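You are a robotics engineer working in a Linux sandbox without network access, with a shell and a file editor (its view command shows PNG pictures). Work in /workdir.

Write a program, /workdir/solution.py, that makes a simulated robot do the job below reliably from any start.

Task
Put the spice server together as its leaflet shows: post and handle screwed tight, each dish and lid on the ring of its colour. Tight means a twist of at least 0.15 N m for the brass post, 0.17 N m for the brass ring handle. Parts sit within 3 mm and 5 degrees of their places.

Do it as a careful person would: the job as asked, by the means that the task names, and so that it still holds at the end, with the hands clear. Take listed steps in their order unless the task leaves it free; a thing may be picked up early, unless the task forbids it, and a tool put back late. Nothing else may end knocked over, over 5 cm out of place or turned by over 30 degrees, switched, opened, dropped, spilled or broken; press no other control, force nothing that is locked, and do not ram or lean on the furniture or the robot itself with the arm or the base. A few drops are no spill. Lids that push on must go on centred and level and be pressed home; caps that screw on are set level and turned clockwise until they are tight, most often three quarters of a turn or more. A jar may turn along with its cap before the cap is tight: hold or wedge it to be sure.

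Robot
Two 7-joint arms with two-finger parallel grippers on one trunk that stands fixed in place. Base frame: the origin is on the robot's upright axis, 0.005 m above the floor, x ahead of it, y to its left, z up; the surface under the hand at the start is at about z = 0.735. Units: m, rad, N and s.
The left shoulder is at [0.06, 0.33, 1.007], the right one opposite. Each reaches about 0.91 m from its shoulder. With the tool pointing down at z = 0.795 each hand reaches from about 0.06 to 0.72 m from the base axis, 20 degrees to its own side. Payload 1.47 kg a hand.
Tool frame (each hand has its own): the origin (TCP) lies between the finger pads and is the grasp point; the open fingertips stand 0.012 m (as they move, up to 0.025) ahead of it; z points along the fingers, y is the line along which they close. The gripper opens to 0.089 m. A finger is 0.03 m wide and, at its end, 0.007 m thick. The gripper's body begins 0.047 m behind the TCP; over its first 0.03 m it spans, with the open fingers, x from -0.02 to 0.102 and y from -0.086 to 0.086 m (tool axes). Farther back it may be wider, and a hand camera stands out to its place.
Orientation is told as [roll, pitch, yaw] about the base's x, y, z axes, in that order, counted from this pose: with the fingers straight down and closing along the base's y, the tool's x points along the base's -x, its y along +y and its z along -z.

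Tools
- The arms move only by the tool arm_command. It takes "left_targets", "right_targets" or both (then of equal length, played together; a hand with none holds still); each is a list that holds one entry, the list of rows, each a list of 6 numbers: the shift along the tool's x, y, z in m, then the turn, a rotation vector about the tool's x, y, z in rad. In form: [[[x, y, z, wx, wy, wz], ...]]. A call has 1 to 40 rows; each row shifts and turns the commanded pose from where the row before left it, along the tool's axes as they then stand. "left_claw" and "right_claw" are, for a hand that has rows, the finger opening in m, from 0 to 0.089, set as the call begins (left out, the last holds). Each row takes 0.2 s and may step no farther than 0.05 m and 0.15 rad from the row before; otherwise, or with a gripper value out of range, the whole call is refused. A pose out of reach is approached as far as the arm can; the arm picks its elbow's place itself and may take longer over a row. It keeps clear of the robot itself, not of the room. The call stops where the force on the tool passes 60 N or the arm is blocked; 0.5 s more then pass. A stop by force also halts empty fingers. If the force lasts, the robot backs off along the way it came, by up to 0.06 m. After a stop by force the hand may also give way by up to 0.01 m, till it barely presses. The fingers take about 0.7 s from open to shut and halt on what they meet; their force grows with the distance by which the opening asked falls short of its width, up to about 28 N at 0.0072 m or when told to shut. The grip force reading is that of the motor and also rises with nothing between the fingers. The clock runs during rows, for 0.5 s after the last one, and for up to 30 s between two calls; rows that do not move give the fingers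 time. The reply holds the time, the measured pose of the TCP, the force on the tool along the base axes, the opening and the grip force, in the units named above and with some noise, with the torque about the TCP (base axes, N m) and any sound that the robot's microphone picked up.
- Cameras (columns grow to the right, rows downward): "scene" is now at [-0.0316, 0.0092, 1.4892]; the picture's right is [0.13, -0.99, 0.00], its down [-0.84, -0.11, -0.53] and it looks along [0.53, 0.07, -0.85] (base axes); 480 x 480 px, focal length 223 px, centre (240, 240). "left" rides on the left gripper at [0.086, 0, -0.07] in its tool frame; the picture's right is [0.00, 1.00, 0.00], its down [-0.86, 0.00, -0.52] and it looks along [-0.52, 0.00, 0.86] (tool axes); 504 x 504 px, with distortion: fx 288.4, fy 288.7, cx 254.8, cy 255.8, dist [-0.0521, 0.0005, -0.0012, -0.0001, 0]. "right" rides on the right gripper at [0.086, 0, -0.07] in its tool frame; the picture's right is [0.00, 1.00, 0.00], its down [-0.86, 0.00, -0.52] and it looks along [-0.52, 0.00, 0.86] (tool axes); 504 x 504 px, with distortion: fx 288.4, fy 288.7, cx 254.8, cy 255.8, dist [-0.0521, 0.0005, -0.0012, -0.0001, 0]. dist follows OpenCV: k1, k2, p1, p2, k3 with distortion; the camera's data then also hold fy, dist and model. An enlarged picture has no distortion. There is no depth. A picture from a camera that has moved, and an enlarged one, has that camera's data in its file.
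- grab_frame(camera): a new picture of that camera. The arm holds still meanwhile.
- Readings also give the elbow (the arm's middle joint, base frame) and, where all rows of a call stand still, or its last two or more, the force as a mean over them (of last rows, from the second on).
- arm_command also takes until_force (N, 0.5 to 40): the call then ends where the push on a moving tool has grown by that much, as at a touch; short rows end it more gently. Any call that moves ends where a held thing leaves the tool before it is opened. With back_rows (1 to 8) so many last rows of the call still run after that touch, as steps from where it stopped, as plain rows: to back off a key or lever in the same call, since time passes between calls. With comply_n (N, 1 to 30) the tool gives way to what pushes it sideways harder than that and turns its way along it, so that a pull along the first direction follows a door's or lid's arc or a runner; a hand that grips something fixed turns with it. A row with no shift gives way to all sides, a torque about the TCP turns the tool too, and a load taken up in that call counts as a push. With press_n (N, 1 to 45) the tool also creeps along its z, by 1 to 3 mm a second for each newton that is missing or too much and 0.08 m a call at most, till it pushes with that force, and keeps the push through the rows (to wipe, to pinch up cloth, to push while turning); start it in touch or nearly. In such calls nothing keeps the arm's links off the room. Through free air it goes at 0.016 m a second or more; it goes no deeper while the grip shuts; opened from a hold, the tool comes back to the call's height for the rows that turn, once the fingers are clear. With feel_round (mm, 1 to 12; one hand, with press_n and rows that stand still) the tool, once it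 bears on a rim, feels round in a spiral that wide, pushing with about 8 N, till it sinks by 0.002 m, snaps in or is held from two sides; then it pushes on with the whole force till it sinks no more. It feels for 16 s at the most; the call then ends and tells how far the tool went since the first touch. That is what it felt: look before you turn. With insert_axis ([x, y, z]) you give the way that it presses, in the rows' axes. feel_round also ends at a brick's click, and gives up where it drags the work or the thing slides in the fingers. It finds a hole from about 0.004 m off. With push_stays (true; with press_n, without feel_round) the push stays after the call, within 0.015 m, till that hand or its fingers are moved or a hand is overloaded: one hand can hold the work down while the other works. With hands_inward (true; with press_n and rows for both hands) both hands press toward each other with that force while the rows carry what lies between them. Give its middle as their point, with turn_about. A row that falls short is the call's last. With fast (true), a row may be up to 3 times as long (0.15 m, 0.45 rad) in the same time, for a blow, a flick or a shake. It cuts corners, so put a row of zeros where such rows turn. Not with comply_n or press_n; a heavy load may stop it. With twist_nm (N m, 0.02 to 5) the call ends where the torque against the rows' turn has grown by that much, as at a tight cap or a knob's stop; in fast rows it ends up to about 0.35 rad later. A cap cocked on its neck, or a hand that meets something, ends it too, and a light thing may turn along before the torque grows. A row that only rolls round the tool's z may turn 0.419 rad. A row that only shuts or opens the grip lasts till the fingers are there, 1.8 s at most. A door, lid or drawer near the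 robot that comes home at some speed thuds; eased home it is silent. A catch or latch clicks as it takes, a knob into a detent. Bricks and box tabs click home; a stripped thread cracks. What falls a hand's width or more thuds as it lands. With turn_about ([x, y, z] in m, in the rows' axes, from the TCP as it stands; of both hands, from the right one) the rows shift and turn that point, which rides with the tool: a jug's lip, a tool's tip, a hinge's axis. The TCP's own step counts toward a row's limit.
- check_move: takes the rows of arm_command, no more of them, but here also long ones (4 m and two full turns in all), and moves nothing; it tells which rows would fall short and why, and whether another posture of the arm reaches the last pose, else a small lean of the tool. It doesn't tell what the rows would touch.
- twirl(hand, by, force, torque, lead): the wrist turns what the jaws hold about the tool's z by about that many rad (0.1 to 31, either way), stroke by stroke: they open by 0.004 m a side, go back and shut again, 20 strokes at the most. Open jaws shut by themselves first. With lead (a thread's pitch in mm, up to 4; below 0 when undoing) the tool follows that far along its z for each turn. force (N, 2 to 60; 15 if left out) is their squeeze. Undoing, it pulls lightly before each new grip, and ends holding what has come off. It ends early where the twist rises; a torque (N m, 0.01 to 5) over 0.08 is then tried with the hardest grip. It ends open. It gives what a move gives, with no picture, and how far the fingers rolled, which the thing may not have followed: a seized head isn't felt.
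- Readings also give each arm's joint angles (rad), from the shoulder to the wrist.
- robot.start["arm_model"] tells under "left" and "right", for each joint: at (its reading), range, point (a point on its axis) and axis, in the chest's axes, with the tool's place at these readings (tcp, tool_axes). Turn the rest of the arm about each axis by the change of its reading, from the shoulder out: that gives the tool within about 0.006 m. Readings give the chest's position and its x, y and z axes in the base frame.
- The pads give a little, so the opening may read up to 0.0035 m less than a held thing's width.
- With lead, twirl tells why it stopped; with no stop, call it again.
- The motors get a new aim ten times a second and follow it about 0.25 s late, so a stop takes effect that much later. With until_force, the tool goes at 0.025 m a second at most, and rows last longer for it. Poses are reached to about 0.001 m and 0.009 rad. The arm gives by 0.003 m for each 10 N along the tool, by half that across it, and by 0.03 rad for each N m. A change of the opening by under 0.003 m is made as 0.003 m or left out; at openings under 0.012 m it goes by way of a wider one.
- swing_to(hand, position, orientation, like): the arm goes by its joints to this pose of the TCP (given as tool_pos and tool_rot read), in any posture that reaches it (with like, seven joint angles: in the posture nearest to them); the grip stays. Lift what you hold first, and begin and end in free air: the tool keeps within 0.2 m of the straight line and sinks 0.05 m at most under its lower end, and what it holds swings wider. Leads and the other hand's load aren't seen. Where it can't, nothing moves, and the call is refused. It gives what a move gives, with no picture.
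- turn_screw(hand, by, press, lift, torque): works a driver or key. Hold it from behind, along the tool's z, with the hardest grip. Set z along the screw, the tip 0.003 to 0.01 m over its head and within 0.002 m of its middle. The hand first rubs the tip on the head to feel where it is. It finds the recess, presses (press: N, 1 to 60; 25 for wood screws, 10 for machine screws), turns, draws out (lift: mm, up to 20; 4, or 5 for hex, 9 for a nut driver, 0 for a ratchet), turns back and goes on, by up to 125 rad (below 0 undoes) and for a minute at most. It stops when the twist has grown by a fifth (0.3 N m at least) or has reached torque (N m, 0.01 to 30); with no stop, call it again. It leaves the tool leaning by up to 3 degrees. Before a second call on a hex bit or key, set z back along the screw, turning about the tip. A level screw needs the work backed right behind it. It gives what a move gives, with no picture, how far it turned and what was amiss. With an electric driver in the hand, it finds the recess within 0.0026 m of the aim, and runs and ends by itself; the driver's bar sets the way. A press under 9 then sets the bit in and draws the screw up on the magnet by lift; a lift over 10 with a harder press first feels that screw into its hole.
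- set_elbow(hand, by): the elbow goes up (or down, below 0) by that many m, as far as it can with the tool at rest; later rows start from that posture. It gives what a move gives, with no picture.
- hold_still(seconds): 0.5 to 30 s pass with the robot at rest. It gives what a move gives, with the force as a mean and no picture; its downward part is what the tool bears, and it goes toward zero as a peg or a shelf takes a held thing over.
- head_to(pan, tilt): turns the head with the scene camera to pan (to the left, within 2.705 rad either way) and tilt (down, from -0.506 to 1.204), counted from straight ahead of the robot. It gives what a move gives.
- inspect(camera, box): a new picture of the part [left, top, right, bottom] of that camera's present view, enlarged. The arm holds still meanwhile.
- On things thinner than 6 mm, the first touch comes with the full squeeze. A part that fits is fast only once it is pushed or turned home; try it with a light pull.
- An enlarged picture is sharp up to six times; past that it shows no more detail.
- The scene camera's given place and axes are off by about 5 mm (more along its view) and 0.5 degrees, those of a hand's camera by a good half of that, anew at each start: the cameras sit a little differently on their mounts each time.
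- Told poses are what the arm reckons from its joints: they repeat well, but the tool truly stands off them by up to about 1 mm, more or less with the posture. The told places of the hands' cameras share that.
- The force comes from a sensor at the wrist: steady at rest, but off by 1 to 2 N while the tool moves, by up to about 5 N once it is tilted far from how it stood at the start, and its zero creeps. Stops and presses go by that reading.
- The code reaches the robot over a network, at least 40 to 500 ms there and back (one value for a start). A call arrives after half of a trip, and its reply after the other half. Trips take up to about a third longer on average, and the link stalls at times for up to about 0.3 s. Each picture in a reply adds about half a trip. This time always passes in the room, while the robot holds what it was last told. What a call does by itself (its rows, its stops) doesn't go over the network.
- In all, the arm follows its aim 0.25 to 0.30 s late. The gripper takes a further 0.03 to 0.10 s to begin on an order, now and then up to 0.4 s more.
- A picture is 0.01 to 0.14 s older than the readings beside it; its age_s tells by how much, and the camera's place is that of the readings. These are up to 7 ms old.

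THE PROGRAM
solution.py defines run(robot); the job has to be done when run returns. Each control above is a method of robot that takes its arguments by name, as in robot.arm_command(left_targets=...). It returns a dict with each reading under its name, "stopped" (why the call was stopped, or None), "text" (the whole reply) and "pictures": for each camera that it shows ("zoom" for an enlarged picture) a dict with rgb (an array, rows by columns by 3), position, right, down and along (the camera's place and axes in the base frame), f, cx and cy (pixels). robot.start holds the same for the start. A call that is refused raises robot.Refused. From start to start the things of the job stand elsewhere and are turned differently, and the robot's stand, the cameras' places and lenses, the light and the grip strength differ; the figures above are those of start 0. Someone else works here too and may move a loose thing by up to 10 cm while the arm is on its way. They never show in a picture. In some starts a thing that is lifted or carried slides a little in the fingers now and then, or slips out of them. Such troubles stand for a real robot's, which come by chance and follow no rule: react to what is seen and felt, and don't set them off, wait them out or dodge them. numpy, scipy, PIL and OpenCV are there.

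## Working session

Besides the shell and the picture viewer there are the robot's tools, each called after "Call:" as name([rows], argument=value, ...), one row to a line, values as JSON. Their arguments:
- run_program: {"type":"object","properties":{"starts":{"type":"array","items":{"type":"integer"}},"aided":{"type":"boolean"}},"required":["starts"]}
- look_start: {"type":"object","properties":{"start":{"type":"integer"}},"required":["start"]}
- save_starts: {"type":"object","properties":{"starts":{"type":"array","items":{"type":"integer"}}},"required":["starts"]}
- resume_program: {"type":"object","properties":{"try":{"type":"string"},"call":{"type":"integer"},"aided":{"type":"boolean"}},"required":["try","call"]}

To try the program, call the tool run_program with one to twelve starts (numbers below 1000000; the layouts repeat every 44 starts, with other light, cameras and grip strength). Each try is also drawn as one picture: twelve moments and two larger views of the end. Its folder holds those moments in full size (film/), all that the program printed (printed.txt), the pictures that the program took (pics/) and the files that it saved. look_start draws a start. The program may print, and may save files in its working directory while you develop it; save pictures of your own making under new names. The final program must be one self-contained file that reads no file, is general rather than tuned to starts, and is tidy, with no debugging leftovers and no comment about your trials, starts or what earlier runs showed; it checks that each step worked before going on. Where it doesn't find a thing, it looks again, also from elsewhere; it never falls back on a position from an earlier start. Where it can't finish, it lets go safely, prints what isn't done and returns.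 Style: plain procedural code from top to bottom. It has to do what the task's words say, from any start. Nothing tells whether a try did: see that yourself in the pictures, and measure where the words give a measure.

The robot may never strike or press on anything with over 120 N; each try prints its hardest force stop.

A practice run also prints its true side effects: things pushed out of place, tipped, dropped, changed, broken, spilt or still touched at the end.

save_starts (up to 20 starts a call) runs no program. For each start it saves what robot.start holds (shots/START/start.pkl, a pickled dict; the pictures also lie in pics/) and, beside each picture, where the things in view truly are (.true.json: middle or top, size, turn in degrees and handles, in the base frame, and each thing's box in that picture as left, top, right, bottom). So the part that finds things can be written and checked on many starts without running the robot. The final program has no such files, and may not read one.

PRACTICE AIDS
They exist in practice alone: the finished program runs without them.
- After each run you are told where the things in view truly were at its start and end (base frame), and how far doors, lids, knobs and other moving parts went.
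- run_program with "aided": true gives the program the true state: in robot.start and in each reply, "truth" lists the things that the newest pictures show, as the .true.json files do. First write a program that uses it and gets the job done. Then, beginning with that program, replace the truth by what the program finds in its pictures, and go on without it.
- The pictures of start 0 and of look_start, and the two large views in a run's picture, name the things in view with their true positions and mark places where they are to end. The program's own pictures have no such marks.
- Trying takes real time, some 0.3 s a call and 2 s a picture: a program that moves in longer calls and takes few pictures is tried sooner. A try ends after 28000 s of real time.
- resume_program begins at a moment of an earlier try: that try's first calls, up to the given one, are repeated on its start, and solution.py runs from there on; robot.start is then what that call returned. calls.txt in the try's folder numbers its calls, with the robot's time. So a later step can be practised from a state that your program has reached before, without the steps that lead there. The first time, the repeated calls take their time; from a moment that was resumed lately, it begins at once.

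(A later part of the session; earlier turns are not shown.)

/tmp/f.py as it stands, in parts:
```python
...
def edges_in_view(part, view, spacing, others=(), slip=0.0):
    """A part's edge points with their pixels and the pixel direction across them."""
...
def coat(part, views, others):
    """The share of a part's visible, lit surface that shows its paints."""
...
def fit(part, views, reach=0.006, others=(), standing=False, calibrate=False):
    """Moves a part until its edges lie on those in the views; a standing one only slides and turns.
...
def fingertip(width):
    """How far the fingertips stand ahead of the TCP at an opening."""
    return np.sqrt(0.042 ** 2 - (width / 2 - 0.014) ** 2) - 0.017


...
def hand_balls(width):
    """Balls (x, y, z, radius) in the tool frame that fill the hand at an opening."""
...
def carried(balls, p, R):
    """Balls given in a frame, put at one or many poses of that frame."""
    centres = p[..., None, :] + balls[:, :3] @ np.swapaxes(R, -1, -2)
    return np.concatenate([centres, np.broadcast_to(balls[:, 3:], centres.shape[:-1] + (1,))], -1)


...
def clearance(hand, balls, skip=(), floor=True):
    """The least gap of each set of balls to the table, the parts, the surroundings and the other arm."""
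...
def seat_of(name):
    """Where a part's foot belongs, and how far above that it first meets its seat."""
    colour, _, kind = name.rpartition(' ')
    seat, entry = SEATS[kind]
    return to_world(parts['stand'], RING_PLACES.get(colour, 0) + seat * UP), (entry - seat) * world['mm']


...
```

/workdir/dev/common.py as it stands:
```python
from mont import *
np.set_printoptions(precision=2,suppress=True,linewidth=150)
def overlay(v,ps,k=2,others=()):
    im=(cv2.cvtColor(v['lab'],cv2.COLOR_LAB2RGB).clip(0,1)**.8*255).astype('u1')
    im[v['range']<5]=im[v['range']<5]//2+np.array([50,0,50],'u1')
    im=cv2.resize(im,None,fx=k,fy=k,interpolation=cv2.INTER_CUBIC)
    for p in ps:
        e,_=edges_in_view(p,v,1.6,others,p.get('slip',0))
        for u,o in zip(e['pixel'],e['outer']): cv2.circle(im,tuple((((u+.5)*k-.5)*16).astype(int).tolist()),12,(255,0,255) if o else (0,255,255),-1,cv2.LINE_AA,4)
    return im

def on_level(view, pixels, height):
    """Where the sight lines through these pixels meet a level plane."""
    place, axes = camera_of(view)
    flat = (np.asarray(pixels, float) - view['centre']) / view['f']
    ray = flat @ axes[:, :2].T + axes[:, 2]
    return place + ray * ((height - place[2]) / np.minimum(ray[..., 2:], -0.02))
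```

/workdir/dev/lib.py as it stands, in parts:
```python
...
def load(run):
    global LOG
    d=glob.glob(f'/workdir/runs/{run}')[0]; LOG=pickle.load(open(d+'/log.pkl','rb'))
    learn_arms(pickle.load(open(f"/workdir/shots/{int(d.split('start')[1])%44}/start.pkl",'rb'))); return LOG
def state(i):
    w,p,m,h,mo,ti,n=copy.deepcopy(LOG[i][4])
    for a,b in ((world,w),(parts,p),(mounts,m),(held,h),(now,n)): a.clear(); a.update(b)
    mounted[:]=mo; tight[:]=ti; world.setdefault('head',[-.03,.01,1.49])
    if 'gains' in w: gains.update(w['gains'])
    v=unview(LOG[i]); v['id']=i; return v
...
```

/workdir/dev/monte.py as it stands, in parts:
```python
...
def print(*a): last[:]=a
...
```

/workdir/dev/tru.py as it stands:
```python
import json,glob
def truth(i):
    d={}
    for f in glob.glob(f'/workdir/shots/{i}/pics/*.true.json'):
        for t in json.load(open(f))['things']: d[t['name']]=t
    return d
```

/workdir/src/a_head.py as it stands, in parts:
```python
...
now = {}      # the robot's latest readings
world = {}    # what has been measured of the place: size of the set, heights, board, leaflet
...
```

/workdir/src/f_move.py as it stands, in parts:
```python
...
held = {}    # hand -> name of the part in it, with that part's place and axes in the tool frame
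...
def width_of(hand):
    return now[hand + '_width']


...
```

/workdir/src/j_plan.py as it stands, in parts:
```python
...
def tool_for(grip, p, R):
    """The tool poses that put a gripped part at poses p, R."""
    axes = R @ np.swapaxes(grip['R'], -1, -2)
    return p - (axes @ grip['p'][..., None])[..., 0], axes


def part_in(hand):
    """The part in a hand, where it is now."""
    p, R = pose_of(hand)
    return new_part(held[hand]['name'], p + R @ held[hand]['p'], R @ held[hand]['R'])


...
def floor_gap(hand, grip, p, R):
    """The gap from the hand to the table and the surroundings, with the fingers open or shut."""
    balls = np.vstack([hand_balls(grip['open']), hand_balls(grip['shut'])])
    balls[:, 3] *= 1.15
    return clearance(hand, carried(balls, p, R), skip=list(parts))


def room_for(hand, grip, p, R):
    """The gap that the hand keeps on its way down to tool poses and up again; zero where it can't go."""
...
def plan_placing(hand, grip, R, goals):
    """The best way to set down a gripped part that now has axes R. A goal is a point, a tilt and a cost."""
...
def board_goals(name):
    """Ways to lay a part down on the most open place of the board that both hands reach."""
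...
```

View /tmp/m.png

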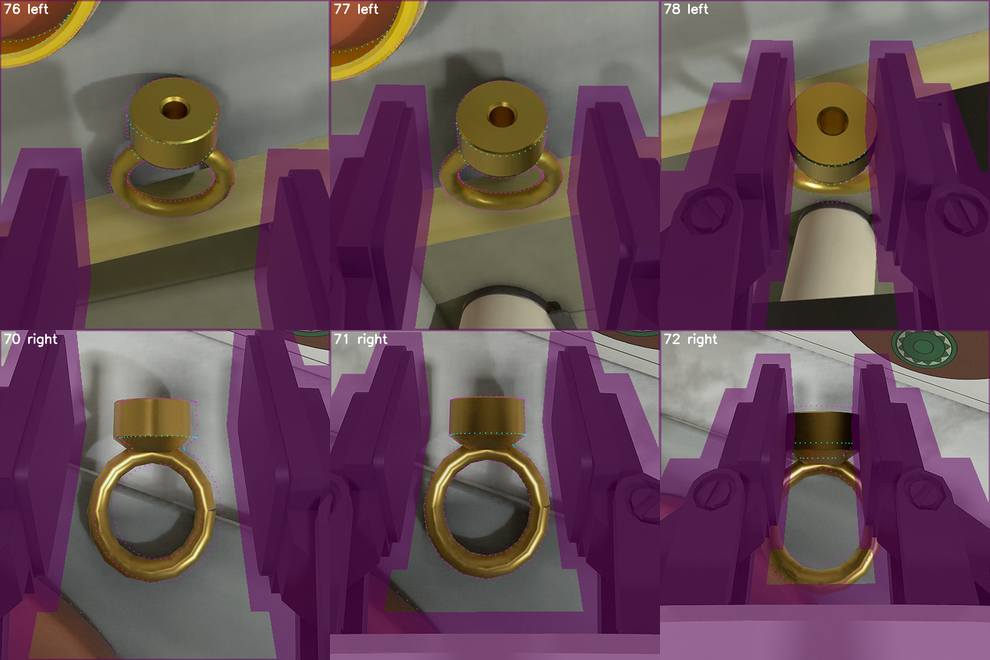

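```bash
cd /workdir && cat src/c_fit.py src/d_hand.py
```

```text
# ---------------------------------------------------------------- fitting shapes to pictures

# paint: hue and its tolerance in degrees, least saturation
PAINTS = {'yellow': (40, 15, 0.5), 'green': (126, 48, 0.24), 'blue': (222, 32, 0.23), 'brass': (38, 15, 0.46),
          'clay': (18, 16, 0.35), 'cedar': (18, 15, 0.35), 'paprika': (3, 16, 0.5), 'cumin': (38, 18, 0.35)}
SPICES = {'yellow': 'paprika', 'green': 'cumin', 'blue': 'white'}

BOARD_TINT = np.array([1.01, 1.03, 0.96])    # the grey board's red, green and blue

mounts = {camera: np.zeros(6) for camera in CAMERAS}    # shift and turn of each camera on its mount
gains = {camera: np.ones(3) for camera in CAMERAS}      # its white balance


def make_view(picture, camera, solids):
    """A picture with its camera's place, its colours, and how far each pixel sees before these solids."""
    rgb = np.minimum(picture['rgb'] * gains[camera] / 255, 1).astype(np.float32)
    axes = np.array([picture['right'], picture['down'], picture['along']]).T
    view = dict(camera=camera, told=np.array(picture['position'], float), axes=turn_of(vector_of(axes)),
                f=picture['f'], centre=np.array([picture['cx'], picture['cy']]) - 0.5,
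                lab=cv2.cvtColor(rgb, cv2.COLOR_RGB2LAB),
                hsv=cv2.cvtColor(cv2.GaussianBlur(rgb, (0, 0), 0.7), cv2.COLOR_RGB2HSV),
                range=np.zeros(rgb.shape[:2], np.float32))
    view['range'][2:-2, 2:-2] = 10
    for corners in solids:
        pixels, depth = project(view, corners)
        if depth.min() > 0.01:
            cover = np.full_like(view['range'], 10)
            cv2.fillConvexPoly(cover, cv2.convexHull(np.round(pixels).astype(np.int32)), depth.min())
            view['range'] = np.minimum(view['range'], cover)
    return view


def camera_of(view):
    mount = mounts[view['camera']]
    return view['told'] + view['axes'] @ mount[:3], view['axes'] @ turn_of(mount[3:])


def project(view, points):
    place, axes = camera_of(view)
    local = (points - place) @ axes
    depth = np.maximum(local[..., 2], 0.005)
    return local[..., :2] / depth[..., None] * view['f'] + view['centre'], depth


def pixels_at(image, pixels):
    at = np.clip(pixels + 0.5, 0, np.array(image.shape[1::-1]) - 1).astype(int)
    return image[at[..., 1], at[..., 0]]


def paint_match(hsv, paint):
    """How well colours match a paint, from 0 to 1."""
    if paint == 'white':
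        return np.clip((0.4 - hsv[..., 1]) / 0.1, 0, 1)
    hue, tolerance, least = PAINTS[paint]
    off = abs((hsv[..., 0] - hue + 180) % 360 - 180) / tolerance
    return (np.clip(2.5 - 2 * off, 0, 1) * np.clip(0.5 + (hsv[..., 1] - least) / 0.16, 0, 1)
            * np.clip(hsv[..., 2] * 20 - 0.6, 0, 1))


def paints_match(view, part, pixels, paints):
    """How well each row of pixels shows the paint that the part has there."""
    hsv, colour = pixels_at(view['hsv'], pixels), part.get('colour')
    match = np.zeros(pixels.shape[:-1])
    for paint in np.unique(paints):
        own = {'glaze': [colour], 'band': [colour, 'white'], 'spice': [SPICES.get(colour)]}.get(paint, [paint])
        match[paints == paint] = np.max([share * paint_match(hsv[paints == paint], one)
                                         for share, one in zip((1, 0.5), own)], 0)
    return match


def edges_in_view(part, view, spacing, others=(), slip=0.0):
    """A part's edge points with their pixels and the pixel direction across them."""
    place, axes = camera_of(view)
    edges = shape_edges(part['kind'], to_part(part, place), spacing)
    point = to_world(part, edges['point'])
    pixel, depth = project(view, point + slip)
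    normal = unit(project(view, point + slip + 1e-4 * edges['across'] @ part['R'].T)[0] - pixel)
    slant = np.sum(normal * (pixel - view['centre']), 1) / view['f']
    edges.update(at=point, pixel=pixel, normal=normal, density=view['f'] / depth,
                 gradient=normal @ axes[:, :2].T - slant[:, None] * axes[:, 2])
    seen = in_sight(view, point, others)
    return {key: value[seen] for key, value in edges.items()}, max(1, edges['outer'].sum())


def in_sight(view, points, others):
    """Which points are in the picture, and hidden neither by the robot nor by one of these parts."""
    pixels, depth = project(view, points)
    seen = pixels_at(view['range'], pixels) > depth
    sight = unit(camera_of(view)[0] - points)
    for other in others:
        seen &= ~rays_hit(other['kind'], to_part(other, points + 0.001 * sight), sight @ other['R'])
    return seen


def coat(part, views, others):
    """The share of a part's visible, lit surface that shows its paints."""
    point, area, paint = shape_surface(part['kind'])
    point, area = to_world(part, point), area @ part['R'].T
    matching, total = 0.0, 1e-9
    for view in views:
        pixels = project(view, point)[0]
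        shown = np.maximum(0, np.sum(area * unit(camera_of(view)[0] - point), 1))
        shown *= in_sight(view, point, [part, *others])
        shown *= np.clip(12 * pixels_at(view['hsv'], pixels)[:, 2] - 0.7, 0.05, 1)
        matching += shown @ paints_match(view, part, pixels, paint)
        total += shown.sum()
    return matching / total


def find_edges(view, part, edges, reach):
    """Searches across each model edge for the picture's edge: its offset in m and a weight."""
    density = np.median(edges['density'])
    step = max(reach * density / 10, 0.3)
    gap = max(1, round(1.0 / step))
    inset = max(2, round(max(1.3, 0.0007 * density) / step))
    steps = np.arange(-10 - max(gap, inset), 11 + max(gap, inset))
    line = edges['pixel'][:, None] + edges['normal'][:, None] * (steps * step)[:, None]
    smooth = cv2.GaussianBlur(view['lab'], (0, 0), max(0.6, 0.5 * step))
    colour = cv2.remap(smooth, line.astype(np.float32), None, cv2.INTER_LINEAR, borderMode=cv2.BORDER_REPLICATE)
    at = np.flatnonzero(abs(steps) <= 10)
    strength = length((colour[:, at + gap] - colour[:, at - gap]) * [0.6, 1, 1])
    match = paints_match(view, part, line, edges['paint'])
    belongs = np.where(edges['outer'][:, None], (0.15 + match[:, at - inset]) * (1 - 0.6 * match[:, at + inset]), 0.5)
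    before, here, after = strength[:, :-2], strength[:, 1:-1], strength[:, 2:]
    weight = (here >= before) * (here >= after) * here ** 2 / (here ** 2 + 12) * belongs[:, 1:-1]
    weight *= pixels_at(view['range'], line[:, at[1:-1]]) > view['f'] / edges['density'][:, None]
    best = np.arange(len(line)), np.argmax(weight * here ** 0.3 * np.exp(-(np.arange(-9, 10) / 11) ** 2), 1)
    fine = (after[best] - before[best]) / np.maximum(2 * (2 * here[best] - before[best] - after[best]), 1e-6)
    return (best[1] - 9 + np.clip(fine, -0.5, 0.5)) * step / edges['density'], weight[best]


def slack_of(view, point):
    """The ways in which a view may be off at a point, scaled by how far: most along its line of sight."""
    sight = point - view['told']
    across = view.get('slack', 0.0004 + 0.003 * length(sight) ** 2)
    return across * np.eye(3) + 0.005 * np.outer(sight, unit(sight))


def fit(part, views, reach=0.006, others=(), standing=False, calibrate=False):
    """Moves a part until its edges lie on those in the views; a standing one only slides and turns.

    The share of its outline that does so is its 'score', that of all its edges its 'match'.
    The set's size and height and the cameras' mounts can be fitted along with it.
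    """
    part = dict(part)
    slacks = np.reshape([slack_of(view, part['p']) for view in views], (-1, 3, 3))
    errors = np.zeros((len(views), 3, 1))
    spacing = 3.0 if part['kind'] == 'stand' else 1.6
    freedom = [0.01, 0.01, 0.01 * (calibrate or not standing), 0.1 * (not standing), 0.1 * (not standing), 0.1,
               *np.multiply(calibrate, [0.03] + [0.003, 0.003, 0.005, 0.006, 0.006, 0.006] * 3), *[1] * errors.size]
    stiffness = np.maximum(freedom, 1e-8) ** -2.0
    for _ in range(30):
        pivot, slips = middle_of(part), (slacks @ errors)[..., 0]
        rows, offsets, weights, matches, shares = [], [], [], [], np.zeros((len(views), 2))
        for k, view in enumerate(views):
            edges, total = edges_in_view(part, view, spacing, others, slips[k])
            if edges['outer'].sum() < min(0.2 * total, 25):
                continue
            offset, weight = find_edges(view, part, edges, reach)
            blur = 0.0002 + 0.4 / edges['density']
            matches.append((abs(offset) < 1.6 * blur) * np.minimum(1, weight / 0.25))
            shares[k] = matches[-1][edges['outer']].sum() / total, edges['outer'].sum() / total
            place, axes = camera_of(view)
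            gradient, arm = edges['gradient'], edges['at'] - pivot
            row = np.zeros((len(offset), len(freedom)))
            row[:, :7] = np.column_stack([gradient, np.cross(arm, gradient), np.sum(arm * gradient, 1)])
            i = 7 + 6 * CAMERAS.index(view['camera'])
            row[:, i:i + 6] = -np.hstack([gradient @ axes, np.cross(edges['at'] - place, gradient) @ axes])
            row[:, 25 + 3 * k:28 + 3 * k] = gradient @ slacks[k]
            rows.append(row)
            offsets.append(offset)
            weights.append(weight * (edges['outer'] | (reach < 0.0025)) / (2.5 * blur) ** 2)
        if not rows:
            return dict(part, score=0.0, match=0.0, coat=0.0, seen=0.0, slips=slips, shares=shares[:, 0])
        rows, offsets, weights = map(np.concatenate, (rows, offsets, weights))
        present = np.concatenate([np.zeros(7), *(calibrate * mounts[camera] for camera in CAMERAS), errors.ravel()])
        change = np.zeros(len(present))
        for width in (0.8, 0.5, 0.35, 0.3):
            trust = weights / (1 + ((offsets - rows @ change) / (width * max(reach, 0.0013))) ** 2) ** 2
            change = np.linalg.solve((rows.T * trust) @ rows + np.diag(stiffness),
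                                     (rows.T * trust) @ offsets - stiffness * present)
        turn = turn_of(change[3:6])
        if len(SHAPES[part['kind']]) == 1:
            turn = shortest_turn(part['R'][:, 2], turn @ part['R'][:, 2])
        part['p'] = pivot + change[:3] + turn @ (part['p'] - pivot) * (1 + change[6])
        part['R'] = turn @ part['R']
        errors += change[25:].reshape(errors.shape)
        if calibrate:
            world['mm'] *= 1 + change[6]
            for camera, shift in zip(CAMERAS, change[7:25].reshape(3, 6)):
                mounts[camera] += shift
        settled = abs(rows @ change).max() < 0.15 * reach
        if settled and reach <= 0.001:
            break
        reach = max(0.001, reach * (0.6 if settled else 0.9))
    good, seen = np.sum(shares, 0)
    return dict(part, score=good / seen, match=np.concatenate(matches).mean(), coat=coat(part, views, others),
                seen=seen, slips=(slacks @ errors)[..., 0], shares=shares[:, 0])


def fit_nearby(part, views, reach, others, standing=False):
    """Fits a part where it is thought to be; while that fits badly, also from poses within reach of there."""
    best, middle = fit(part, views, 0.002, others, standing), middle_of(part)
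    for jolt in (0, 1, 1, 1, 1, 1, 1, 2, 2, 2):
        if best['match'] > (0.76 if jolt else 0.88):
            break
        shift = 0.4 * reach * jolt * chance.normal(size=3) * [1, 1, not standing]
        turn = turn_of(0.08 * jolt * chance.normal(size=3) * (not standing))
        found = fit(dict(part, p=middle + shift + turn @ (part['p'] - middle), R=turn @ part['R']),
                    views, reach, others, standing)
        if found['match'] + found['score'] > best['match'] + best['score'] + 0.04 * jolt:
            best = found
    return best


def looks_right(part):
    return part['score'] > 0.35 and part['match'] * (0.4 + part['coat']) > (0.78 if part['kind'] in THREADS else 0.5)


def middle_of(part):
    return to_world(part, [0, 0, HEIGHTS[part['kind']] / 2])


# ---------------------------------------------------------------- the hand's shape

CAMERA_PLACE = np.array([0.086, 0.0, -0.07])
CAMERA_AXES = np.array([[0, 1, 0], [-0.8562, 0, -0.5167], [-0.5167, 0, 0.8562]]).T
WIDEST = 0.089
PALM = (-0.024, -0.05, -0.06), (0.024, 0.05, -0.0465)


def fingertip(width):
    """How far the fingertips stand ahead of the TCP at an opening."""
    return np.sqrt(0.042 ** 2 - (width / 2 - 0.014) ** 2) - 0.017


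def finger_boxes(width):
    """Boxes, in the tool frame, round the pads, their backs, the links behind them and the palm."""
    tip, y = fingertip(width), width / 2
    one = [((-0.015, y, tip - 0.040), (0.015, y + 0.007, tip)),
           ((-0.008, y + 0.007, tip - 0.040), (0.008, y + 0.016, tip - 0.009)),
           ((-0.013, y + 0.003, tip - 0.070), (0.013, y + 0.021, tip - 0.040)),
           ((-0.009, y + 0.021, tip - 0.080), (0.009, y + 0.036, tip - 0.052)),
           ((-0.007, y + 0.036, tip - 0.090), (0.007, 0.058 + 0.68 * y, tip - 0.066))]
    return one + [((a[0], -b[1], a[2]), (b[0], -a[1], b[2])) for a, b in one] + [PALM]


def lattice(xs, ys, zs, radius):
    return np.stack(np.meshgrid(xs, ys, zs, [radius]), -1).reshape(-1, 4)


def hand_balls(width):
    """Balls (x, y, z, radius) in the tool frame that fill the hand at an opening."""
    tip, y = 1000 * fingertip(width), 500 * width
    finger = np.vstack([lattice(np.linspace(-15, 15, 5), [y, y + 7], tip - np.array([0, 7, 15, 26, 38]), 0),
                        lattice([-4, 4], [y + 11], tip - np.array([13, 23, 33]), 5),
                        lattice([-6, 6], [y + 13], [tip - 45], 9), lattice([-6, 6], [0.6 * y + 17], [tip - 59], 9),
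                        lattice([0], [y + 27], [tip - 61], 11), lattice([0], [49 + 0.68 * y], [-33 - 0.8 * y], 10)])
    body = np.vstack([lattice([-13, 13], np.linspace(-40, 40, 6), [-60], 14),
                      lattice([-14, 14], np.linspace(-35, 35, 4), [-82, -104, -126], 20),
                      lattice([0], [-12, 12], [-148, -172], 40), lattice([0], [0], [-205, -240], 42),
                      lattice([-44], [-10, 10], [-93, -112], 17),
                      [(95, 0, -85, 22), (72, 0, -103, 10), (55, 0, -114, 10)]])
    return np.vstack([finger, finger * [1, -1, 1, 1], body]) / 1000


def part_balls(kind):
    """Balls, in a part's own frame and in m, that trace its outside."""
    balls = []
    for body in SHAPES[kind]:
        for r, z in body['corners'][1:-1]:
            balls += [body['origin'] + body['axes'] @ (r * heading(a) + z * UP) for a in np.arange(8) * np.pi / 4]
    if kind == 'post':
        balls += [z * UP for z in range(28, 66, 8)]
    return np.column_stack([np.array(balls) * world['mm'], np.zeros(len(balls))])


def carried(balls, p, R):
    """Balls given in a frame, put at one or many poses of that frame."""
    centres = p[..., None, :] + balls[:, :3] @ np.swapaxes(R, -1, -2)
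    return np.concatenate([centres, np.broadcast_to(balls[:, 3:], centres.shape[:-1] + (1,))], -1)
```

```bash
cd /workdir && cat src/e_arm.py src/b_shapes.py
```

```text
# ---------------------------------------------------------------- the arms' model

arms = {}    # hand -> axes, points and ranges of its joints, and postures that it failed to reach
JOINT_MARGIN = 0.22
LEAST_BEND = 0.78    # of the elbow; the arm is at full stretch at about half of that
# balls that fill the forearm: their offsets from the wrist along the fourth to sixth joints' axes, and radii
FOREARM = np.array([(80, 280, 0, 48), (65, 220, 0, 48), (20, 170, 0, 52), (0, 110, 0, 48), (0, 55, 45, 48),
                    (0, 0, 65, 46), (0, 0, 0, 58)]) / 1000


def learn_arms(start):
    chest, axes = np.array(start['chest position']), np.array(start['chest axes'])
    for hand in HANDS:
        model = start['arm_model'][hand]
        low, high = np.array(model['range']).T
        arms[hand] = dict(at=np.array(model['at']), low=low + JOINT_MARGIN, high=high - JOINT_MARGIN, barred=[],
                          point=chest + np.array(model['point']) @ axes, axis=unit(np.array(model['axis']) @ axes),
                          tcp=chest + np.array(model['tcp']) @ axes,
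                          tool=turn_of(vector_of((np.array(model['tool_axes']) @ axes).T)))


def forward(hand, q):
    """Tool places and axes, and the joints' points and axes, for rows of joint angles."""
    arm = arms[hand]
    R, shift = np.tile(np.eye(3), (len(q), 1, 1)), np.zeros((len(q), 3))
    points, axes = [], []
    for j in range(7):
        points.append(R @ arm['point'][j] + shift)
        axes.append(R @ arm['axis'][j])
        R = R @ spin(arm['axis'][j], q[:, j] - arm['at'][j])
        shift = points[-1] - R @ arm['point'][j]
    return R @ arm['tcp'] + shift, R @ arm['tool'], np.stack(points, 1), np.stack(axes, 1)


def inverse(hand, q, p, R, rounds=25, elbow=None, lever=0.3):
    """Joint angles near q for tool poses, and by how much they miss; a turn counts as on a lever.

    With a wish for the third joint, the last one may also go the other way round.
    """
    q = np.array(q, float).reshape(-1, 7)
    for k in range(rounds + 1):
        place, axes, points, hinges = forward(hand, q)
        miss = np.hstack([p - place, lever * vector_of(R @ np.swapaxes(axes, 1, 2))])
        if k == rounds:
            return q, length(miss)
        columns = np.concatenate([np.cross(hinges, place[:, None] - points), lever * hinges], 2)
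        jacobian = np.swapaxes(columns, 1, 2)
        wish = np.zeros(q.shape + (1,))
        searching = elbow is not None and k < rounds - 8
        if searching:
            wish[:, 2, 0] = 0.7 * (elbow - q[:, 2])
        damped = jacobian @ columns + 1e-4 * np.eye(6)
        step = wish + columns @ np.linalg.solve(damped, miss[..., None] - jacobian @ wish)
        q = q + step[..., 0] * np.minimum(1, 0.5 / (abs(step).max(1) + 1e-9))
        roll = (q[:, 6] + np.pi) % (2 * np.pi) - np.pi
        q = np.clip(q, arms[hand]['low'], arms[hand]['high'])
        if searching:
            q[:, 6] = roll


def postures(hand, p, R):
    """For each tool pose the easiest posture and its strain, which is infinite where there is none."""
    arm = arms[hand]
    best, least = np.zeros((len(p), 7)), np.full(len(p), np.inf)
    if not len(p):
        return best, least
    wrist = p - 0.25 * R[:, :, 2] - arm['point'][0]
    seed = np.tile([0, 0, 0, 2.0, 0, 1.1, 0], (len(p), 1))
    seed[:, 0] = bearing(wrist.T) * arm['axis'][0, 2]
    offset = np.swapaxes(forward(hand, seed)[1], 1, 2) @ R
    roll = np.arctan2(offset[:, 1, 0] - offset[:, 0, 1], offset[:, 0, 0] + offset[:, 1, 1])
    seed[:, 6] = roll * roll_sense(hand)
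    for elbow in (0.0, -0.5, 0.5):
        q, miss = inverse(hand, seed, p, R, 26, elbow)
        room = np.minimum(q - arm['low'], arm['high'] - q).min(1)
        strain = (0.3 * abs(q[:, 2]) + 0.15 * q[:, 4] ** 2 + 4 * np.maximum(0, 0.25 - room)
                  + 3 * np.maximum(0, 1.25 - q[:, 3]) + 1.5 * np.maximum(0, 0.3 - q[:, 5]))
        strain[(miss > 3e-4) | (q[:, 3] < LEAST_BEND) | (q[:, 5] < -0.6) | (abs(q[:, 2]) > 1.1)] = np.inf
        for barred in arm['barred']:
            strain[abs(q - barred)[:, :4].max(1) < 0.2] = np.inf
        better = strain < least
        best[better], least[better] = q[better], strain[better]
    gap = clearance(hand, arm_balls(hand, best))
    return best, np.where(gap > 0.015, least + 10 * np.maximum(0, 0.07 - gap), np.inf)


def roll_sense(hand):
    """1 where the last joint counts along the tool's z, else -1."""
    return np.sign(arms[hand]['axis'][6] @ arms[hand]['tool'][:, 2])


def arm_balls(hand, q):
    """Balls along the arm from its elbow to its wrist."""
    place, axes, points, hinges = forward(hand, q)
    hinges = -roll_sense(hand) * hinges    # the arms mirror each other
    forearm = points[:, 5:6] + FOREARM[:, :3] @ hinges[:, 3:6]
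    elbow = points[:, 3:4] + [[0], [0.07]] * hinges[:, 3:4]
    centres = np.concatenate([elbow, forearm, (place - 0.25 * axes[:, :, 2])[:, None]], 1)
    return np.dstack([centres, np.tile([0.06, 0.055, *FOREARM[:, 3], 0.058], (len(q), 1))])


def arm_as_it_stands(hand):
    """Balls for a whole arm: its column, its shoulder, its links, its hand and what that holds."""
    shoulder, links = arms[hand]['point'][0], arm_balls(hand, joints_of(hand)[None])[0]
    column = np.linspace([*shoulder - 0.24 * UP, 0.07], [*shoulder, 0.085], 4)
    return np.vstack([column, (column[-1] + links[0]) / 2, links, carried(load_balls(hand), *pose_of(hand))])


def on_board(points):
    """How far points lie beyond the board's edges: behind, before, to the left and to the right."""
    board = world['board']
    local = (points - board['p']) @ board['R']
    x, y = local[..., 0], local[..., 1]
    return x - board['half'][0], -x - board['half'][0], y - board['half'][1], -y - board['half'][1]


def apart(balls, others):
    """The least gap, up to 0.2 m, between each set of balls and other balls."""
    gaps = np.full(balls.shape[:-2], 0.2)
    for k in np.ndindex(gaps.shape):
        at = balls[k][:, :3]
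        near = others[length(others[:, :3] - np.clip(others[:, :3], at.min(0), at.max(0))) < others[:, 3] + 0.2]
        gaps[k] = (cdist(at, near[:, :3]) - balls[k][:, 3:] - near[:, 3]).min(initial=0.2)
    return gaps


def clearance(hand, balls, skip=(), floor=True):
    """The least gap of each set of balls to the table, the parts, the surroundings and the other arm."""
    at, height = balls[..., :3], balls[..., 2] - world['level']
    gap = np.full(height.shape, 0.2)
    if 'board' in world:
        behind, before, left, right = on_board(at)
        beside = np.maximum(left, right)
        outside = np.maximum(np.maximum(behind, before), beside)
        if floor:
            gap = np.minimum(height + BOARD_THICKNESS, np.maximum(height, outside - 0.001))
        clutter = np.maximum(np.minimum(behind - 0.10, beside + 0.12), beside - 0.18)
        gap = np.minimum(gap, np.minimum(np.maximum(-clutter, height - 0.09), 0.32 - left))
    if not world['surveyed']:
        gap = np.minimum(gap, height - 0.07)
    if 'leaflet' in world:
        local = (at - world['leaflet']['p']) @ world['leaflet']['R']
        gap = np.minimum(gap, np.max([local[..., 2] - 0.004, abs(local[..., 0]) - 0.28, height - 0.27], 0))
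    for name, part in parts.items():
        if name not in skip:
            near = length(at - middle_of(part)) < balls[..., 3] + (0.14 if name == 'stand' else 0.09)
            gap[near] = np.minimum(gap[near], distance_to(part, at[near]))
    return np.minimum((gap - balls[..., 3]).min(-1), 0.5 * apart(balls, arm_as_it_stands(other_hand(hand))))


# ---------------------------------------------------------------- the parts' shapes

GRID, RIM = 0.25, 6.0    # cell and border of the shapes' distance tables, mm


def lathe(profile, origin=(0, 0, 0), axes=np.eye(3)):
    """A turned body from corners (radius, height, paint of the next face, shows as a line), in mm."""
    corners = np.array([c[:2] for c in profile], float)
    low = corners[:, 1].min() - RIM
    size = np.ceil((corners.max(0) + [RIM, RIM - low]) / GRID).astype(int)
    cells = np.stack(np.meshgrid(*map(np.arange, size), indexing='ij'), -1) * GRID + [0, low]
    faces = np.diff(corners, axis=0)
    table = np.full(size, np.inf)
    inside = np.zeros(size, bool)
    for a, d in zip(corners, faces):
        along = np.clip((cells - a) @ d / (d @ d), 0, 1)
        table = np.minimum(table, length(cells - a - along[..., None] * d))
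        if d[1]:
            spanned = (cells[..., 1] >= a[1]) != (cells[..., 1] >= a[1] + d[1])
            inside ^= spanned & (cells[..., 0] < a[0] + (cells[..., 1] - a[1]) * d[0] / d[1])
    return dict(corners=corners, normals=unit(faces[:, ::-1] * [1, -1]), low=low,
                table=np.where(inside, -table, table), origin=np.array(origin, float), axes=axes,
                paints=[c[2] for c in profile], lines=[c[3] for c in profile])


def painted(paint, *corners):
    """Profile corners of one paint; a third number marks a corner that shows as a line."""
    return [(c[0], c[1], paint, len(c) > 2) for c in corners]


RING_PLACES = {colour: 64 * heading(-2 * np.pi / 3 * k) for k, colour in enumerate(COLOURS)}
RING = ((0, 20), (23.9, 20, 1), (23.9, 27.9, 1), (21, 28), (19.5, 26.5, 1), (19.4, 20.3, 1), (0, 20.3))
BOW = [(15.8 + 2.9 * np.cos(a), 2.9 * np.sin(a)) for a in np.linspace(0, 2 * np.pi, 13)]
SHAPES = {    # in mm, for a set whose stand is 200 mm across
    'stand': [lathe(painted('cedar', (0, 0), (97, 0), (100, 3.5), (100, 17.5), (98.3, 19.8), (0, 19.8))),
              lathe(painted('brass', (0, 20), (12.9, 20, 1), (12.9, 22.2), (12.1, 23), (4, 23), (4, 32.5),
                            (3, 34, 1), (0, 34)))]
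    + [lathe(painted(colour, *RING), RING_PLACES[colour]) for colour in COLOURS],
    'post': [lathe(painted('brass', (0, 0), (13.9, 0, 1), (13.9, 4), (9, 9), (7.5, 15.7), (5.4, 20.3), (5.4, 65.8),
                           (7.4, 69.5), (13, 75.6), (13, 88.9), (9, 95.4), (8.9, 98.4, 1), (2.8, 98.5), (2.8, 105.8),
                           (1.7, 107.4), (0, 107.4)))],
    'handle': [lathe(painted('brass', (0, 0), (12, 0, 1), (12, 10.5, 1), (6.2, 14.7), (0, 14.7))),
               lathe(painted('brass', *BOW), (0, 0, 30.8), spin([1, 0, 0], np.pi / 2))],
    'dish': [lathe(painted('clay', (0, 0), (18, 0), (19, 0.9, 1)) + painted('glaze', (19, 9.6, 1), (25.3, 14.2))
                   + painted('band', (29.1, 23.2, 1))
                   + painted('glaze', (28.9, 30.8), (28, 32), (26.3, 32), (25.5, 31, 1))
                   + painted('spice', (25.5, 21.2, 1), (0, 21.2)))],
    'lid': [lathe(painted('glaze', (0, 0), (24.3, 0), (25, 4.6), (27.9, 4.6), (29.1, 8.7, 1))
                  + painted('band', (24.1, 14.8, 1))
                  + painted('glaze', (17.1, 24.6), (6.1, 40.7), (8.8, 43.7), (8.8, 52.6), (8, 53.6), (0, 53.6)))]}
HEIGHTS = {'stand': 34, 'post': 107, 'handle': 50, 'dish': 32, 'lid': 54}
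# height over the stand's foot at which a part ends up, and at which it first meets its seat
SEATS = {'post': (23, 34), 'handle': (122, 130.2), 'dish': (20.2, 28), 'lid': (46.4, 52.2)}
THREADS = {'post': (1.25, 0.22), 'handle': (1.0, 0.25)}    # pitch in mm, and the twist to reach in N m


def shape_distance(kind, points):
    """Distance in mm from points in a part's own frame to its surface; below 0 inside."""
    least = np.inf
    for body in SHAPES[kind]:
        local = (points - body['origin']) @ body['axes']
        r, z = np.hypot(local[..., 0], local[..., 1]) / GRID, (local[..., 2] - body['low']) / GRID
        i = np.minimum(r + 0.5, body['table'].shape[0] - 1).astype(int)
        j = np.clip(z + 0.5, 0, body['table'].shape[1] - 1).astype(int)
        beyond = np.maximum(np.hypot(r - i, z - j) - 1, 0)
        least = np.minimum(least, body['table'][i, j] + 0.9 * GRID * beyond)
    return least


def to_world(part, points):
    return part['p'] + world['mm'] * np.asarray(points, float) @ part['R'].T


def to_part(part, points):
    return (points - part['p']) @ part['R'] / world['mm']


def distance_to(part, points):
    return shape_distance(part['kind'], to_part(part, points)) * world['mm']


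def rays_hit(kind, points, directions):
    """Which rays, given in a part's own frame, run into it."""
    hit = np.zeros(len(points), bool)
    live = np.arange(len(points))
    gone = np.full(len(points), 0.5)
    for _ in range(40):
        gap = shape_distance(kind, points[live] + gone[:, None] * directions[live])
        hit[live[gap < 0]] = True
        gone = gone + np.maximum(gap, 0.9)
        more = (gap >= 0) & (gone < 220)
        live, gone = live[more], gone[more]
        if not len(live):
            break
    return hit


def shape_surface(kind):
    """Patches of a part's surface: their middles, their normals scaled by area, and their paints."""
    patches = []
    radial = np.array([heading(a) for a in np.arange(23) * 2 * np.pi / 23])
    for body in SHAPES[kind]:
        for a, b, n, paint in zip(body['corners'], body['corners'][1:], body['normals'], body['paints']):
            count = int(length(b - a) / 5) + 1
            for r, z in a + np.outer(np.arange(count) + 0.5, b - a) / count:
                patches.append((body['origin'] + (r * radial + z * UP) @ body['axes'].T,
                                (n[0] * radial + n[1] * UP) @ body['axes'].T * r * length(b - a) / count,
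                                [paint] * len(radial)))
    return map(np.concatenate, zip(*patches))


def body_edges(body, eye, spacing):
    """Where a turned body shows edges: rows of radius, height, angle, normal, outline?, limb?, face."""
    corners, normals = body['corners'], body['normals']
    reach, toward = np.hypot(eye[0], eye[1]) + 1e-9, bearing(eye)
    found = []
    for i, (a, b, n) in enumerate(zip(corners, corners[1:], normals)):
        count = int(length(b - a) / spacing + 0.7)
        if count and abs(n[0]) > 0.01:
            r, z = (a + np.outer(np.arange(count) + 0.5, b - a) / count).T
            cos = (n[0] * r + n[1] * (z - eye[2])) / (n[0] * reach)
            r, z, angle = r[abs(cos) < 1], z[abs(cos) < 1], np.arccos(cos[abs(cos) < 1])
            found += [np.broadcast_arrays(r, z, toward + s * angle, *n, 1, 1, i) for s in (1, -1)]
        if a[0] > 0:
            angle = np.linspace(0, 2 * np.pi, max(10, int(2 * np.pi * min(a[0], 45) / spacing)), endpoint=False)
            facing = [m[0] * (reach * np.cos(angle - toward) - a[0]) + m[1] * (eye[2] - a[1]) > 0
                      for m in (normals[i - 1], n)]
            outline = facing[0] != facing[1]
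            keep = outline | (facing[0] & bool(body['lines'][i]))
            face = np.where(facing[1], i, (i - 1) % len(normals))
            found.append(np.broadcast_arrays(*a, angle[keep], *unit(normals[i - 1] + n), outline[keep], 0, face[keep]))
    return np.concatenate(found, axis=1)


def shape_edges(kind, eye, spacing=2.0):
    """The edges of a part as seen from an eye, all in the part's own frame."""
    pieces = []
    for body in SHAPES[kind]:
        r, z, angle, out, up, outline, limb, face = body_edges(body, (eye - body['origin']) @ body['axes'], spacing)
        radial = np.stack([np.cos(angle), np.sin(angle), 0 * angle], 1) @ body['axes'].T
        axis = body['axes'][:, 2]
        normal = out[:, None] * radial + up[:, None] * axis
        around = np.cross(axis, radial)
        pieces.append((body['origin'] + r[:, None] * radial + z[:, None] * axis, normal,
                       np.where(limb[:, None] > 0, np.cross(normal, around), around), outline > 0,
                       np.array(body['paints'])[face.astype(int)]))
    point, normal, tangent, outline, paint = map(np.concatenate, zip(*pieces))
    sight = unit(eye - point)
    across = unit(np.cross(tangent, sight))
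    across *= np.where(np.sum(across * normal, 1) < 0, -1, 1)[:, None]
    seen = ~rays_hit(kind, point + 0.3 * normal, sight)
    if kind != 'stand':
        outline &= ~rays_hit(kind, point + 1.0 * across + 20 * sight, -sight)
    return dict(point=point[seen], across=across[seen], outer=outline[seen], paint=paint[seen])
```

```bash
cd /workdir && cat > /tmp/t.py <<'E'
exec(open('/workdir/dev/lib.py').read())
np.set_printoptions(precision=1,suppress=True,linewidth=200)
for run,ids,hand in (('046_start4416',(72,73,82),'right'),('046_start4420',(78,79),'left')):
  load(run)
  for i in ids:
    v=state(i)
    if hand not in held: print(i,'not held'); continue
    g=held[hand]; c=g['p']+g['R'][:,2]*g['height']*world['mm']
    print(run,i,now['time_s'],'waist in tool',c*1e3,'tip',fingertip(g['shut'])*1e3,'axis',g['R'][:,2]*10, 'w',width_of(hand), 'loose',g['loose'])
    print('  seat',plan_placing(hand,g,part_in(hand)['R'],[(seat_of('handle')[0],0,0)])[1])
    print('  board',plan_placing(hand,g,part_in(hand)['R'],board_goals('handle'))[1])
    for goals in ([(seat_of('handle')[0],0,0)],board_goals('handle')):
        q,cost,places,axes=plan_placing(hand,g,part_in(hand)['R'],goals)
        gs=dict(g,open=g['loose'],p=np.tile(g['p'],(24,1)),R=np.tile(g['R'],(24,1,1)))
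        p,R=tool_for(gs,places,axes)
        print('   floor',floor_gap(hand,gs,p,R)[:6]*1e3,'room',room_for(hand,gs,p,R)[:6]*1e3,'clr',clearance(hand,carried(hand_balls(g['shut']+.003),p,R),['handle'],floor=False)[:6]*1e3)
E
python3 /tmp/t.py; sed -n 72,95p runs/046_start4416/log.txt | cut -c1-200; grep -n "" runs/046_start4416/calls.txt | sed -n 225,275p | cut -c1-160
```

```text
046_start4416 72 412.4 waist in tool [-7.5 -1.4 18.1] tip 24.978394550809178 axis [-6.3 -0.  -7.7] w 0.0252 loose 0.05427873801112967
  seat [inf inf inf inf inf inf inf inf inf inf inf inf inf inf inf inf inf inf inf inf inf inf inf inf]
  board [1.3 inf inf 2.9 inf inf inf inf inf inf inf inf inf inf inf inf inf inf 2.1 1.3 1.  0.6 0.4 0.7]
   floor [ 70.6  86.8 100.  100.  100.   93.1] room [0. 0. 0. 0. 0. 0.] clr [1.4 1.4 1.4 1.4 1.4 1.4]
   floor [6.8 6.8 6.8 6.8 6.8 6.8] room [39.7 40.3 43.1 30.3 17.4 17.4] clr [48.1 51.3 48.  34.5 23.8 20.4]
046_start4416 73 420.0 waist in tool [-8.1  0.2 16.5] tip 24.978394550809178 axis [-6.5 -0.1 -7.6] w 0.0252 loose 0.05427873801112967
  seat [inf inf inf inf inf inf inf inf inf inf inf inf inf inf inf inf inf inf inf inf inf inf inf inf]
  board [inf inf inf 1.8 1.3 0.9 0.5 0.4 0.7 1.3 inf inf 2.6 inf inf 3.9 inf inf inf inf inf inf inf inf]
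   floor [100.  100.  100.  100.  100.   98.3] room [0. 0. 0. 0. 0. 0.] clr [1.3 1.3 1.3 1.3 1.6 1.6]
   floor [6.6 6.6 6.6 6.6 6.6 6.6] room [-0.   0.  17.4 24.3 26.9 32.5] clr [-4.9  0.6 17.4 24.3 26.9 33.1]
046_start4416 82 438.9 waist in tool [-8.1  0.2 16.5] tip 24.978394550809178 axis [-6.5 -0.1 -7.6] w 0.0252 loose 0.05427873801112967
  seat [inf inf inf inf inf inf inf inf inf inf inf inf inf inf inf inf inf inf inf inf inf inf inf inf]
  board [inf inf 2.9 1.8 1.3 0.9 0.5 0.4 0.7 1.4 inf inf inf inf inf inf inf inf inf inf inf inf inf inf]
   floor [100.  100.  100.  100.  100.   98.3] room [0. 0. 0. 0. 0. 0.] clr [1.3 1.3 1.3 1.3 1.6 1.6]
   floor [6.6 6.6 6.6 6.6 6.6 6.6] room [-0.   8.7 23.8 29.5 32.8 52.4] clr [-0.1  8.7 23.8 33.2 35.8 52.4]
046_start4420 78 389.6 waist in tool [-6.3 -0.4 16.7] tip 24.968168805303684 axis [-9.7 -0.1  2.4] w 0.0249 loose 0.053362323477972116
  seat [inf inf inf inf inf inf inf inf inf inf inf inf inf inf inf inf inf inf inf inf inf inf inf inf]
  board [0.1 0.  0.  0.2 0.4 0.8 1.3 1.7 2.3 2.7 3.2 4.3 inf inf 4.2 3.7 3.4 3.1 2.6 2.1 1.6 1.1 0.7 0.4]
   floor [ -82.3  -99.8 -101.6  -87.7  -67.1  -36.1] room [0. 0. 0. 0. 0. 0.] clr [-76.  -93.5 -95.3 -81.4 -60.8 -30.5]
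   floor [7.8 7.8 7.8 7.8 7.8 7.8] room [ 36.7  36.5  40.8  49.4 100.  100. ] clr [ 40.3  39.2  42.7  50.9 100.  100. ]
046_start4420 79 400.8 waist in tool [ 6.2 -2.1  4.6] tip 24.968168805303684 axis [-9.1 -1.7  3.8] w 0.0249 loose 0.053362323477972116
  seat [inf inf inf inf inf inf inf inf inf inf inf inf inf inf inf inf inf inf inf inf inf inf inf inf]
  board [inf inf inf inf inf inf inf inf inf inf inf inf inf inf inf inf inf inf inf inf inf inf inf inf]
   floor [-9.3 -9.3 -9.3 -9.3 -9.3 -9.3] room [0. 0. 0. 0. 0. 0.] clr [-26.4 -26.4 -26.4 -26.4 -26.4 -26.4]
   floor [-7.6 -7.6 -7.6 -7.6 -7.6 -7.6] room [0. 0. 0. 0. 0. 0.] clr [100.  100.  100.  100.   47.   45.4]
   down False [-0.2 -1.5 -0.3] False [ 0.6 -0.4  0.1] -11.6
    refit handle 0.99 0.96 0.98 0.39 [-1.1 -2.   0.8] 1.8 72
Looking again: the handle can't be set down from this grip.
survey 420.0 ss:0.00 bd:0.55 bl:0.59 gd:0.60 gl:0.66 yd:0.61 yl:0.63 pp:[0.  0.  0.1]0.0
handle 420.0
Looking again: the handle can't be set down from this grip.
survey 438.9 ss:0.00 bd:0.56 bl:0.58 gd:0.61 gl:0.66 yd:0.61 yl:0.64 pp:[0.  0.  0.1]0.0
handle 438.9
    closer handle [452.   1. 752.] 104 0.37 0.41 0.8 0.79 0.71 5.41 True 103
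    closer handle [452.   1. 752.] 104 0.37 0.41 0.8 0.79 0.71 5.41 True 103
    closer handle [573. 196. 776.] 101 0.28 0.28 0.38 0.34 0.9 6.44 True 103
    closer handle [574. 198. 774.] 112 0.29 0.27 0.38 0.35 0.87 5.47 True 103
    closer handle [452.   1. 752.] 104 0.41 0.41 0.8 0.79 0.71 5.41 True 103
    closer handle [452.   1. 752.] 104 0.41 0.41 0.8 0.78 0.7 5.41 True 103
    closer handle [452.   1. 752.] 104 0.42 0.41 0.8 0.79 0.71 5.41 True 103
    closer handle [452.   1. 752.] 104 0.42 0.41 0.8 0.79 0.71 5.41 True 103
    closer handle [576. 199. 776.] 110 0.28 0.28 0.38 0.36 0.87 5.64 True 103
    closer handle [576. 195. 776.] 108 0.27 0.3 0.39 0.35 0.9 5.91 True 103
survey 507.9 ss:0.00 bd:0.47 bl:0.47 gd:0.49 gl:0.67 yd:0.58 yl:0.52 hh:0.41 pp:[0.  0.  0.1]0.0
handle 507.9
  plan handle right 4.34 -78.0 (40, 54)
  plan handle None 1.34 None None
    refit handle 0.98 0.99 0.94 1.0 [-0.4  0.1 -0.5] 0.6 110
    refit handle 0.98 0.98 0.94 1.0 [-0.  0.  0.] 0.0 110
225:225 439.1 s inspect
226:226 439.6 s inspect
227:227 440.1 s inspect
228:228 440.5 s inspect
229:229 440.9 s inspect
230:230 441.4 s inspect
231:231 442.3 s inspect
232:232 442.8 s inspect
233:233 443.2 s inspect
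234:234 452.4 s swing_to
235:235 460.3 s arm_command
236:236 461.7 s arm_command
237:237 464.1 s arm_command
238:238 465.4 s hold_still
239:239 467.7 s swing_to
240:240 469.8 s swing_to
241:241 471.2 s arm_command
242:242 472.5 s hold_still
243:243 472.8 s inspect
244:244 473.2 s inspect
245:245 473.7 s inspect
246:246 474.1 s inspect
247:247 474.6 s inspect
248:248 475.0 s inspect
249:249 476.0 s inspect
250:250 476.5 s inspect
251:251 476.9 s inspect
252:252 488.4 s swing_to
253:253 489.6 s hold_still
254:254 489.9 s inspect
255:255 492.5 s swing_to
256:256 493.8 s hold_still
257:257 494.0 s inspect
258:258 496.4 s swing_to
259:259 499.5 s swing_to
260:260 500.8 s hold_still
261:261 501.1 s inspect
262:262 503.9 s swing_to
263:263 505.2 s hold_still
264:264 505.4 s inspect
265:265 507.9 s swing_to
266:266 538.2 s inspect
267:267 538.6 s inspect
268:268 539.1 s inspect
269:269 546.9 s inspect
270:270 547.3 s inspect
271:271 547.8 s inspect
272:272 579.3 s arm_command
273:273 582.5 s swing_to
274:274 583.8 s hold_still
275:275 584.1 s inspect
```

```bash
cd /workdir && cat > /tmp/t.py <<'E'
exec(open('/workdir/dev/lib.py').read())
np.set_printoptions(precision=2,suppress=True,linewidth=200)
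load('046_start4420'); v=state(78); part=part_in('left')
e,total=edges_in_view(part,v,1.6); print(e['outer'].sum(),total,len(e['outer']))
f=fit(part,[v],0.002); print({k:f[k] for k in('score','match','coat','seen')},1e3*(f['p']-part['p']), coat(part,[v],[]))
E
python3 /tmp/t.py
# all in-hand single-view fits in debug runs: how much was seen, how far moved
for d in runs/04[0-6]_*; do [ -f $d/log.txt ] && grep -A1 "^   down" $d/log.txt | grep refit | sed "s|^|$(basename $d) |"; done > /tmp/inhand.txt; wc -l /tmp/inhand.txt
python3 - <<'E'
import re,numpy as np
rows=[]
for l in open('/tmp/inhand.txt'):
    m=re.match(r'(\S+)\s+refit ([a-z ]+) ([\d.]+) ([\d.]+) ([\d.]+) ([\d.]+) \[(.*)\] ([\d.]+)',l)
    d=np.linalg.norm(np.array(m[7].split(),float))
    rows.append((m[1],m[2],*map(float,m.group(3,4,5,6)),d,float(m[8])))
for k in ('post','handle','dish','lid'):
    r=np.array([x[2:] for x in rows if x[1].endswith(k)]); print(k,len(r),'min',r.min(0).round(2),'med',np.median(r,0).round(2),'max',r.max(0).round(2))
for x in rows:
    if x[6]>4 or x[7]>7 or x[5]<.3: print(*x[:6],round(x[6],1),x[7])
E
```

```text
52 142 72
{'score': np.float64(0.6309603527524562), 'match': np.float64(0.7432767671321435), 'coat': np.float64(0.8886636708631379), 'seen': np.float64(0.375)} [-0.9  -0.1  -1.31] 0.8786069281230823
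219 /tmp/inhand.txt
post 32 min [0.83 0.86 0.81 0.34 0.33 0.1 ] med [0.98 0.98 0.96 0.8  1.22 0.5 ] max [1.   1.   0.99 0.84 3.8  0.8 ]
handle 43 min [0.81 0.81 0.82 0.34 0.45 0.1 ] med [0.97 0.94 0.97 0.83 1.1  0.9 ] max [ 1.    1.    1.    0.88 17.75 15.6 ]
dish 72 min [0.67 0.51 0.66 0.61 0.49 0.  ] med [0.87 0.91 0.9  0.65 1.21 0.3 ] max [ 0.98  0.96  0.98  0.73 11.05  3.6 ]
lid 72 min [0.54 0.6  0.7  0.5  0.22 0.  ] med [0.84 0.88 0.88 0.64 0.89 0.4 ] max [1.   1.   0.93 0.81 8.31 2.3 ]
044_start3081 green dish 0.98 0.74 0.9 0.63 4.5 1.5
044_start3087 blue dish 0.87 0.85 0.83 0.73 11.0 0.9
045_start3527 green dish 0.87 0.72 0.91 0.7 4.5 3.6
045_start3547 green lid 0.97 0.85 0.87 0.52 8.3 1.0
045_start3555 green dish 0.81 0.51 0.93 0.67 4.4 1.5
046_start4420 handle 0.81 0.81 1.0 0.37 17.8 15.6
```

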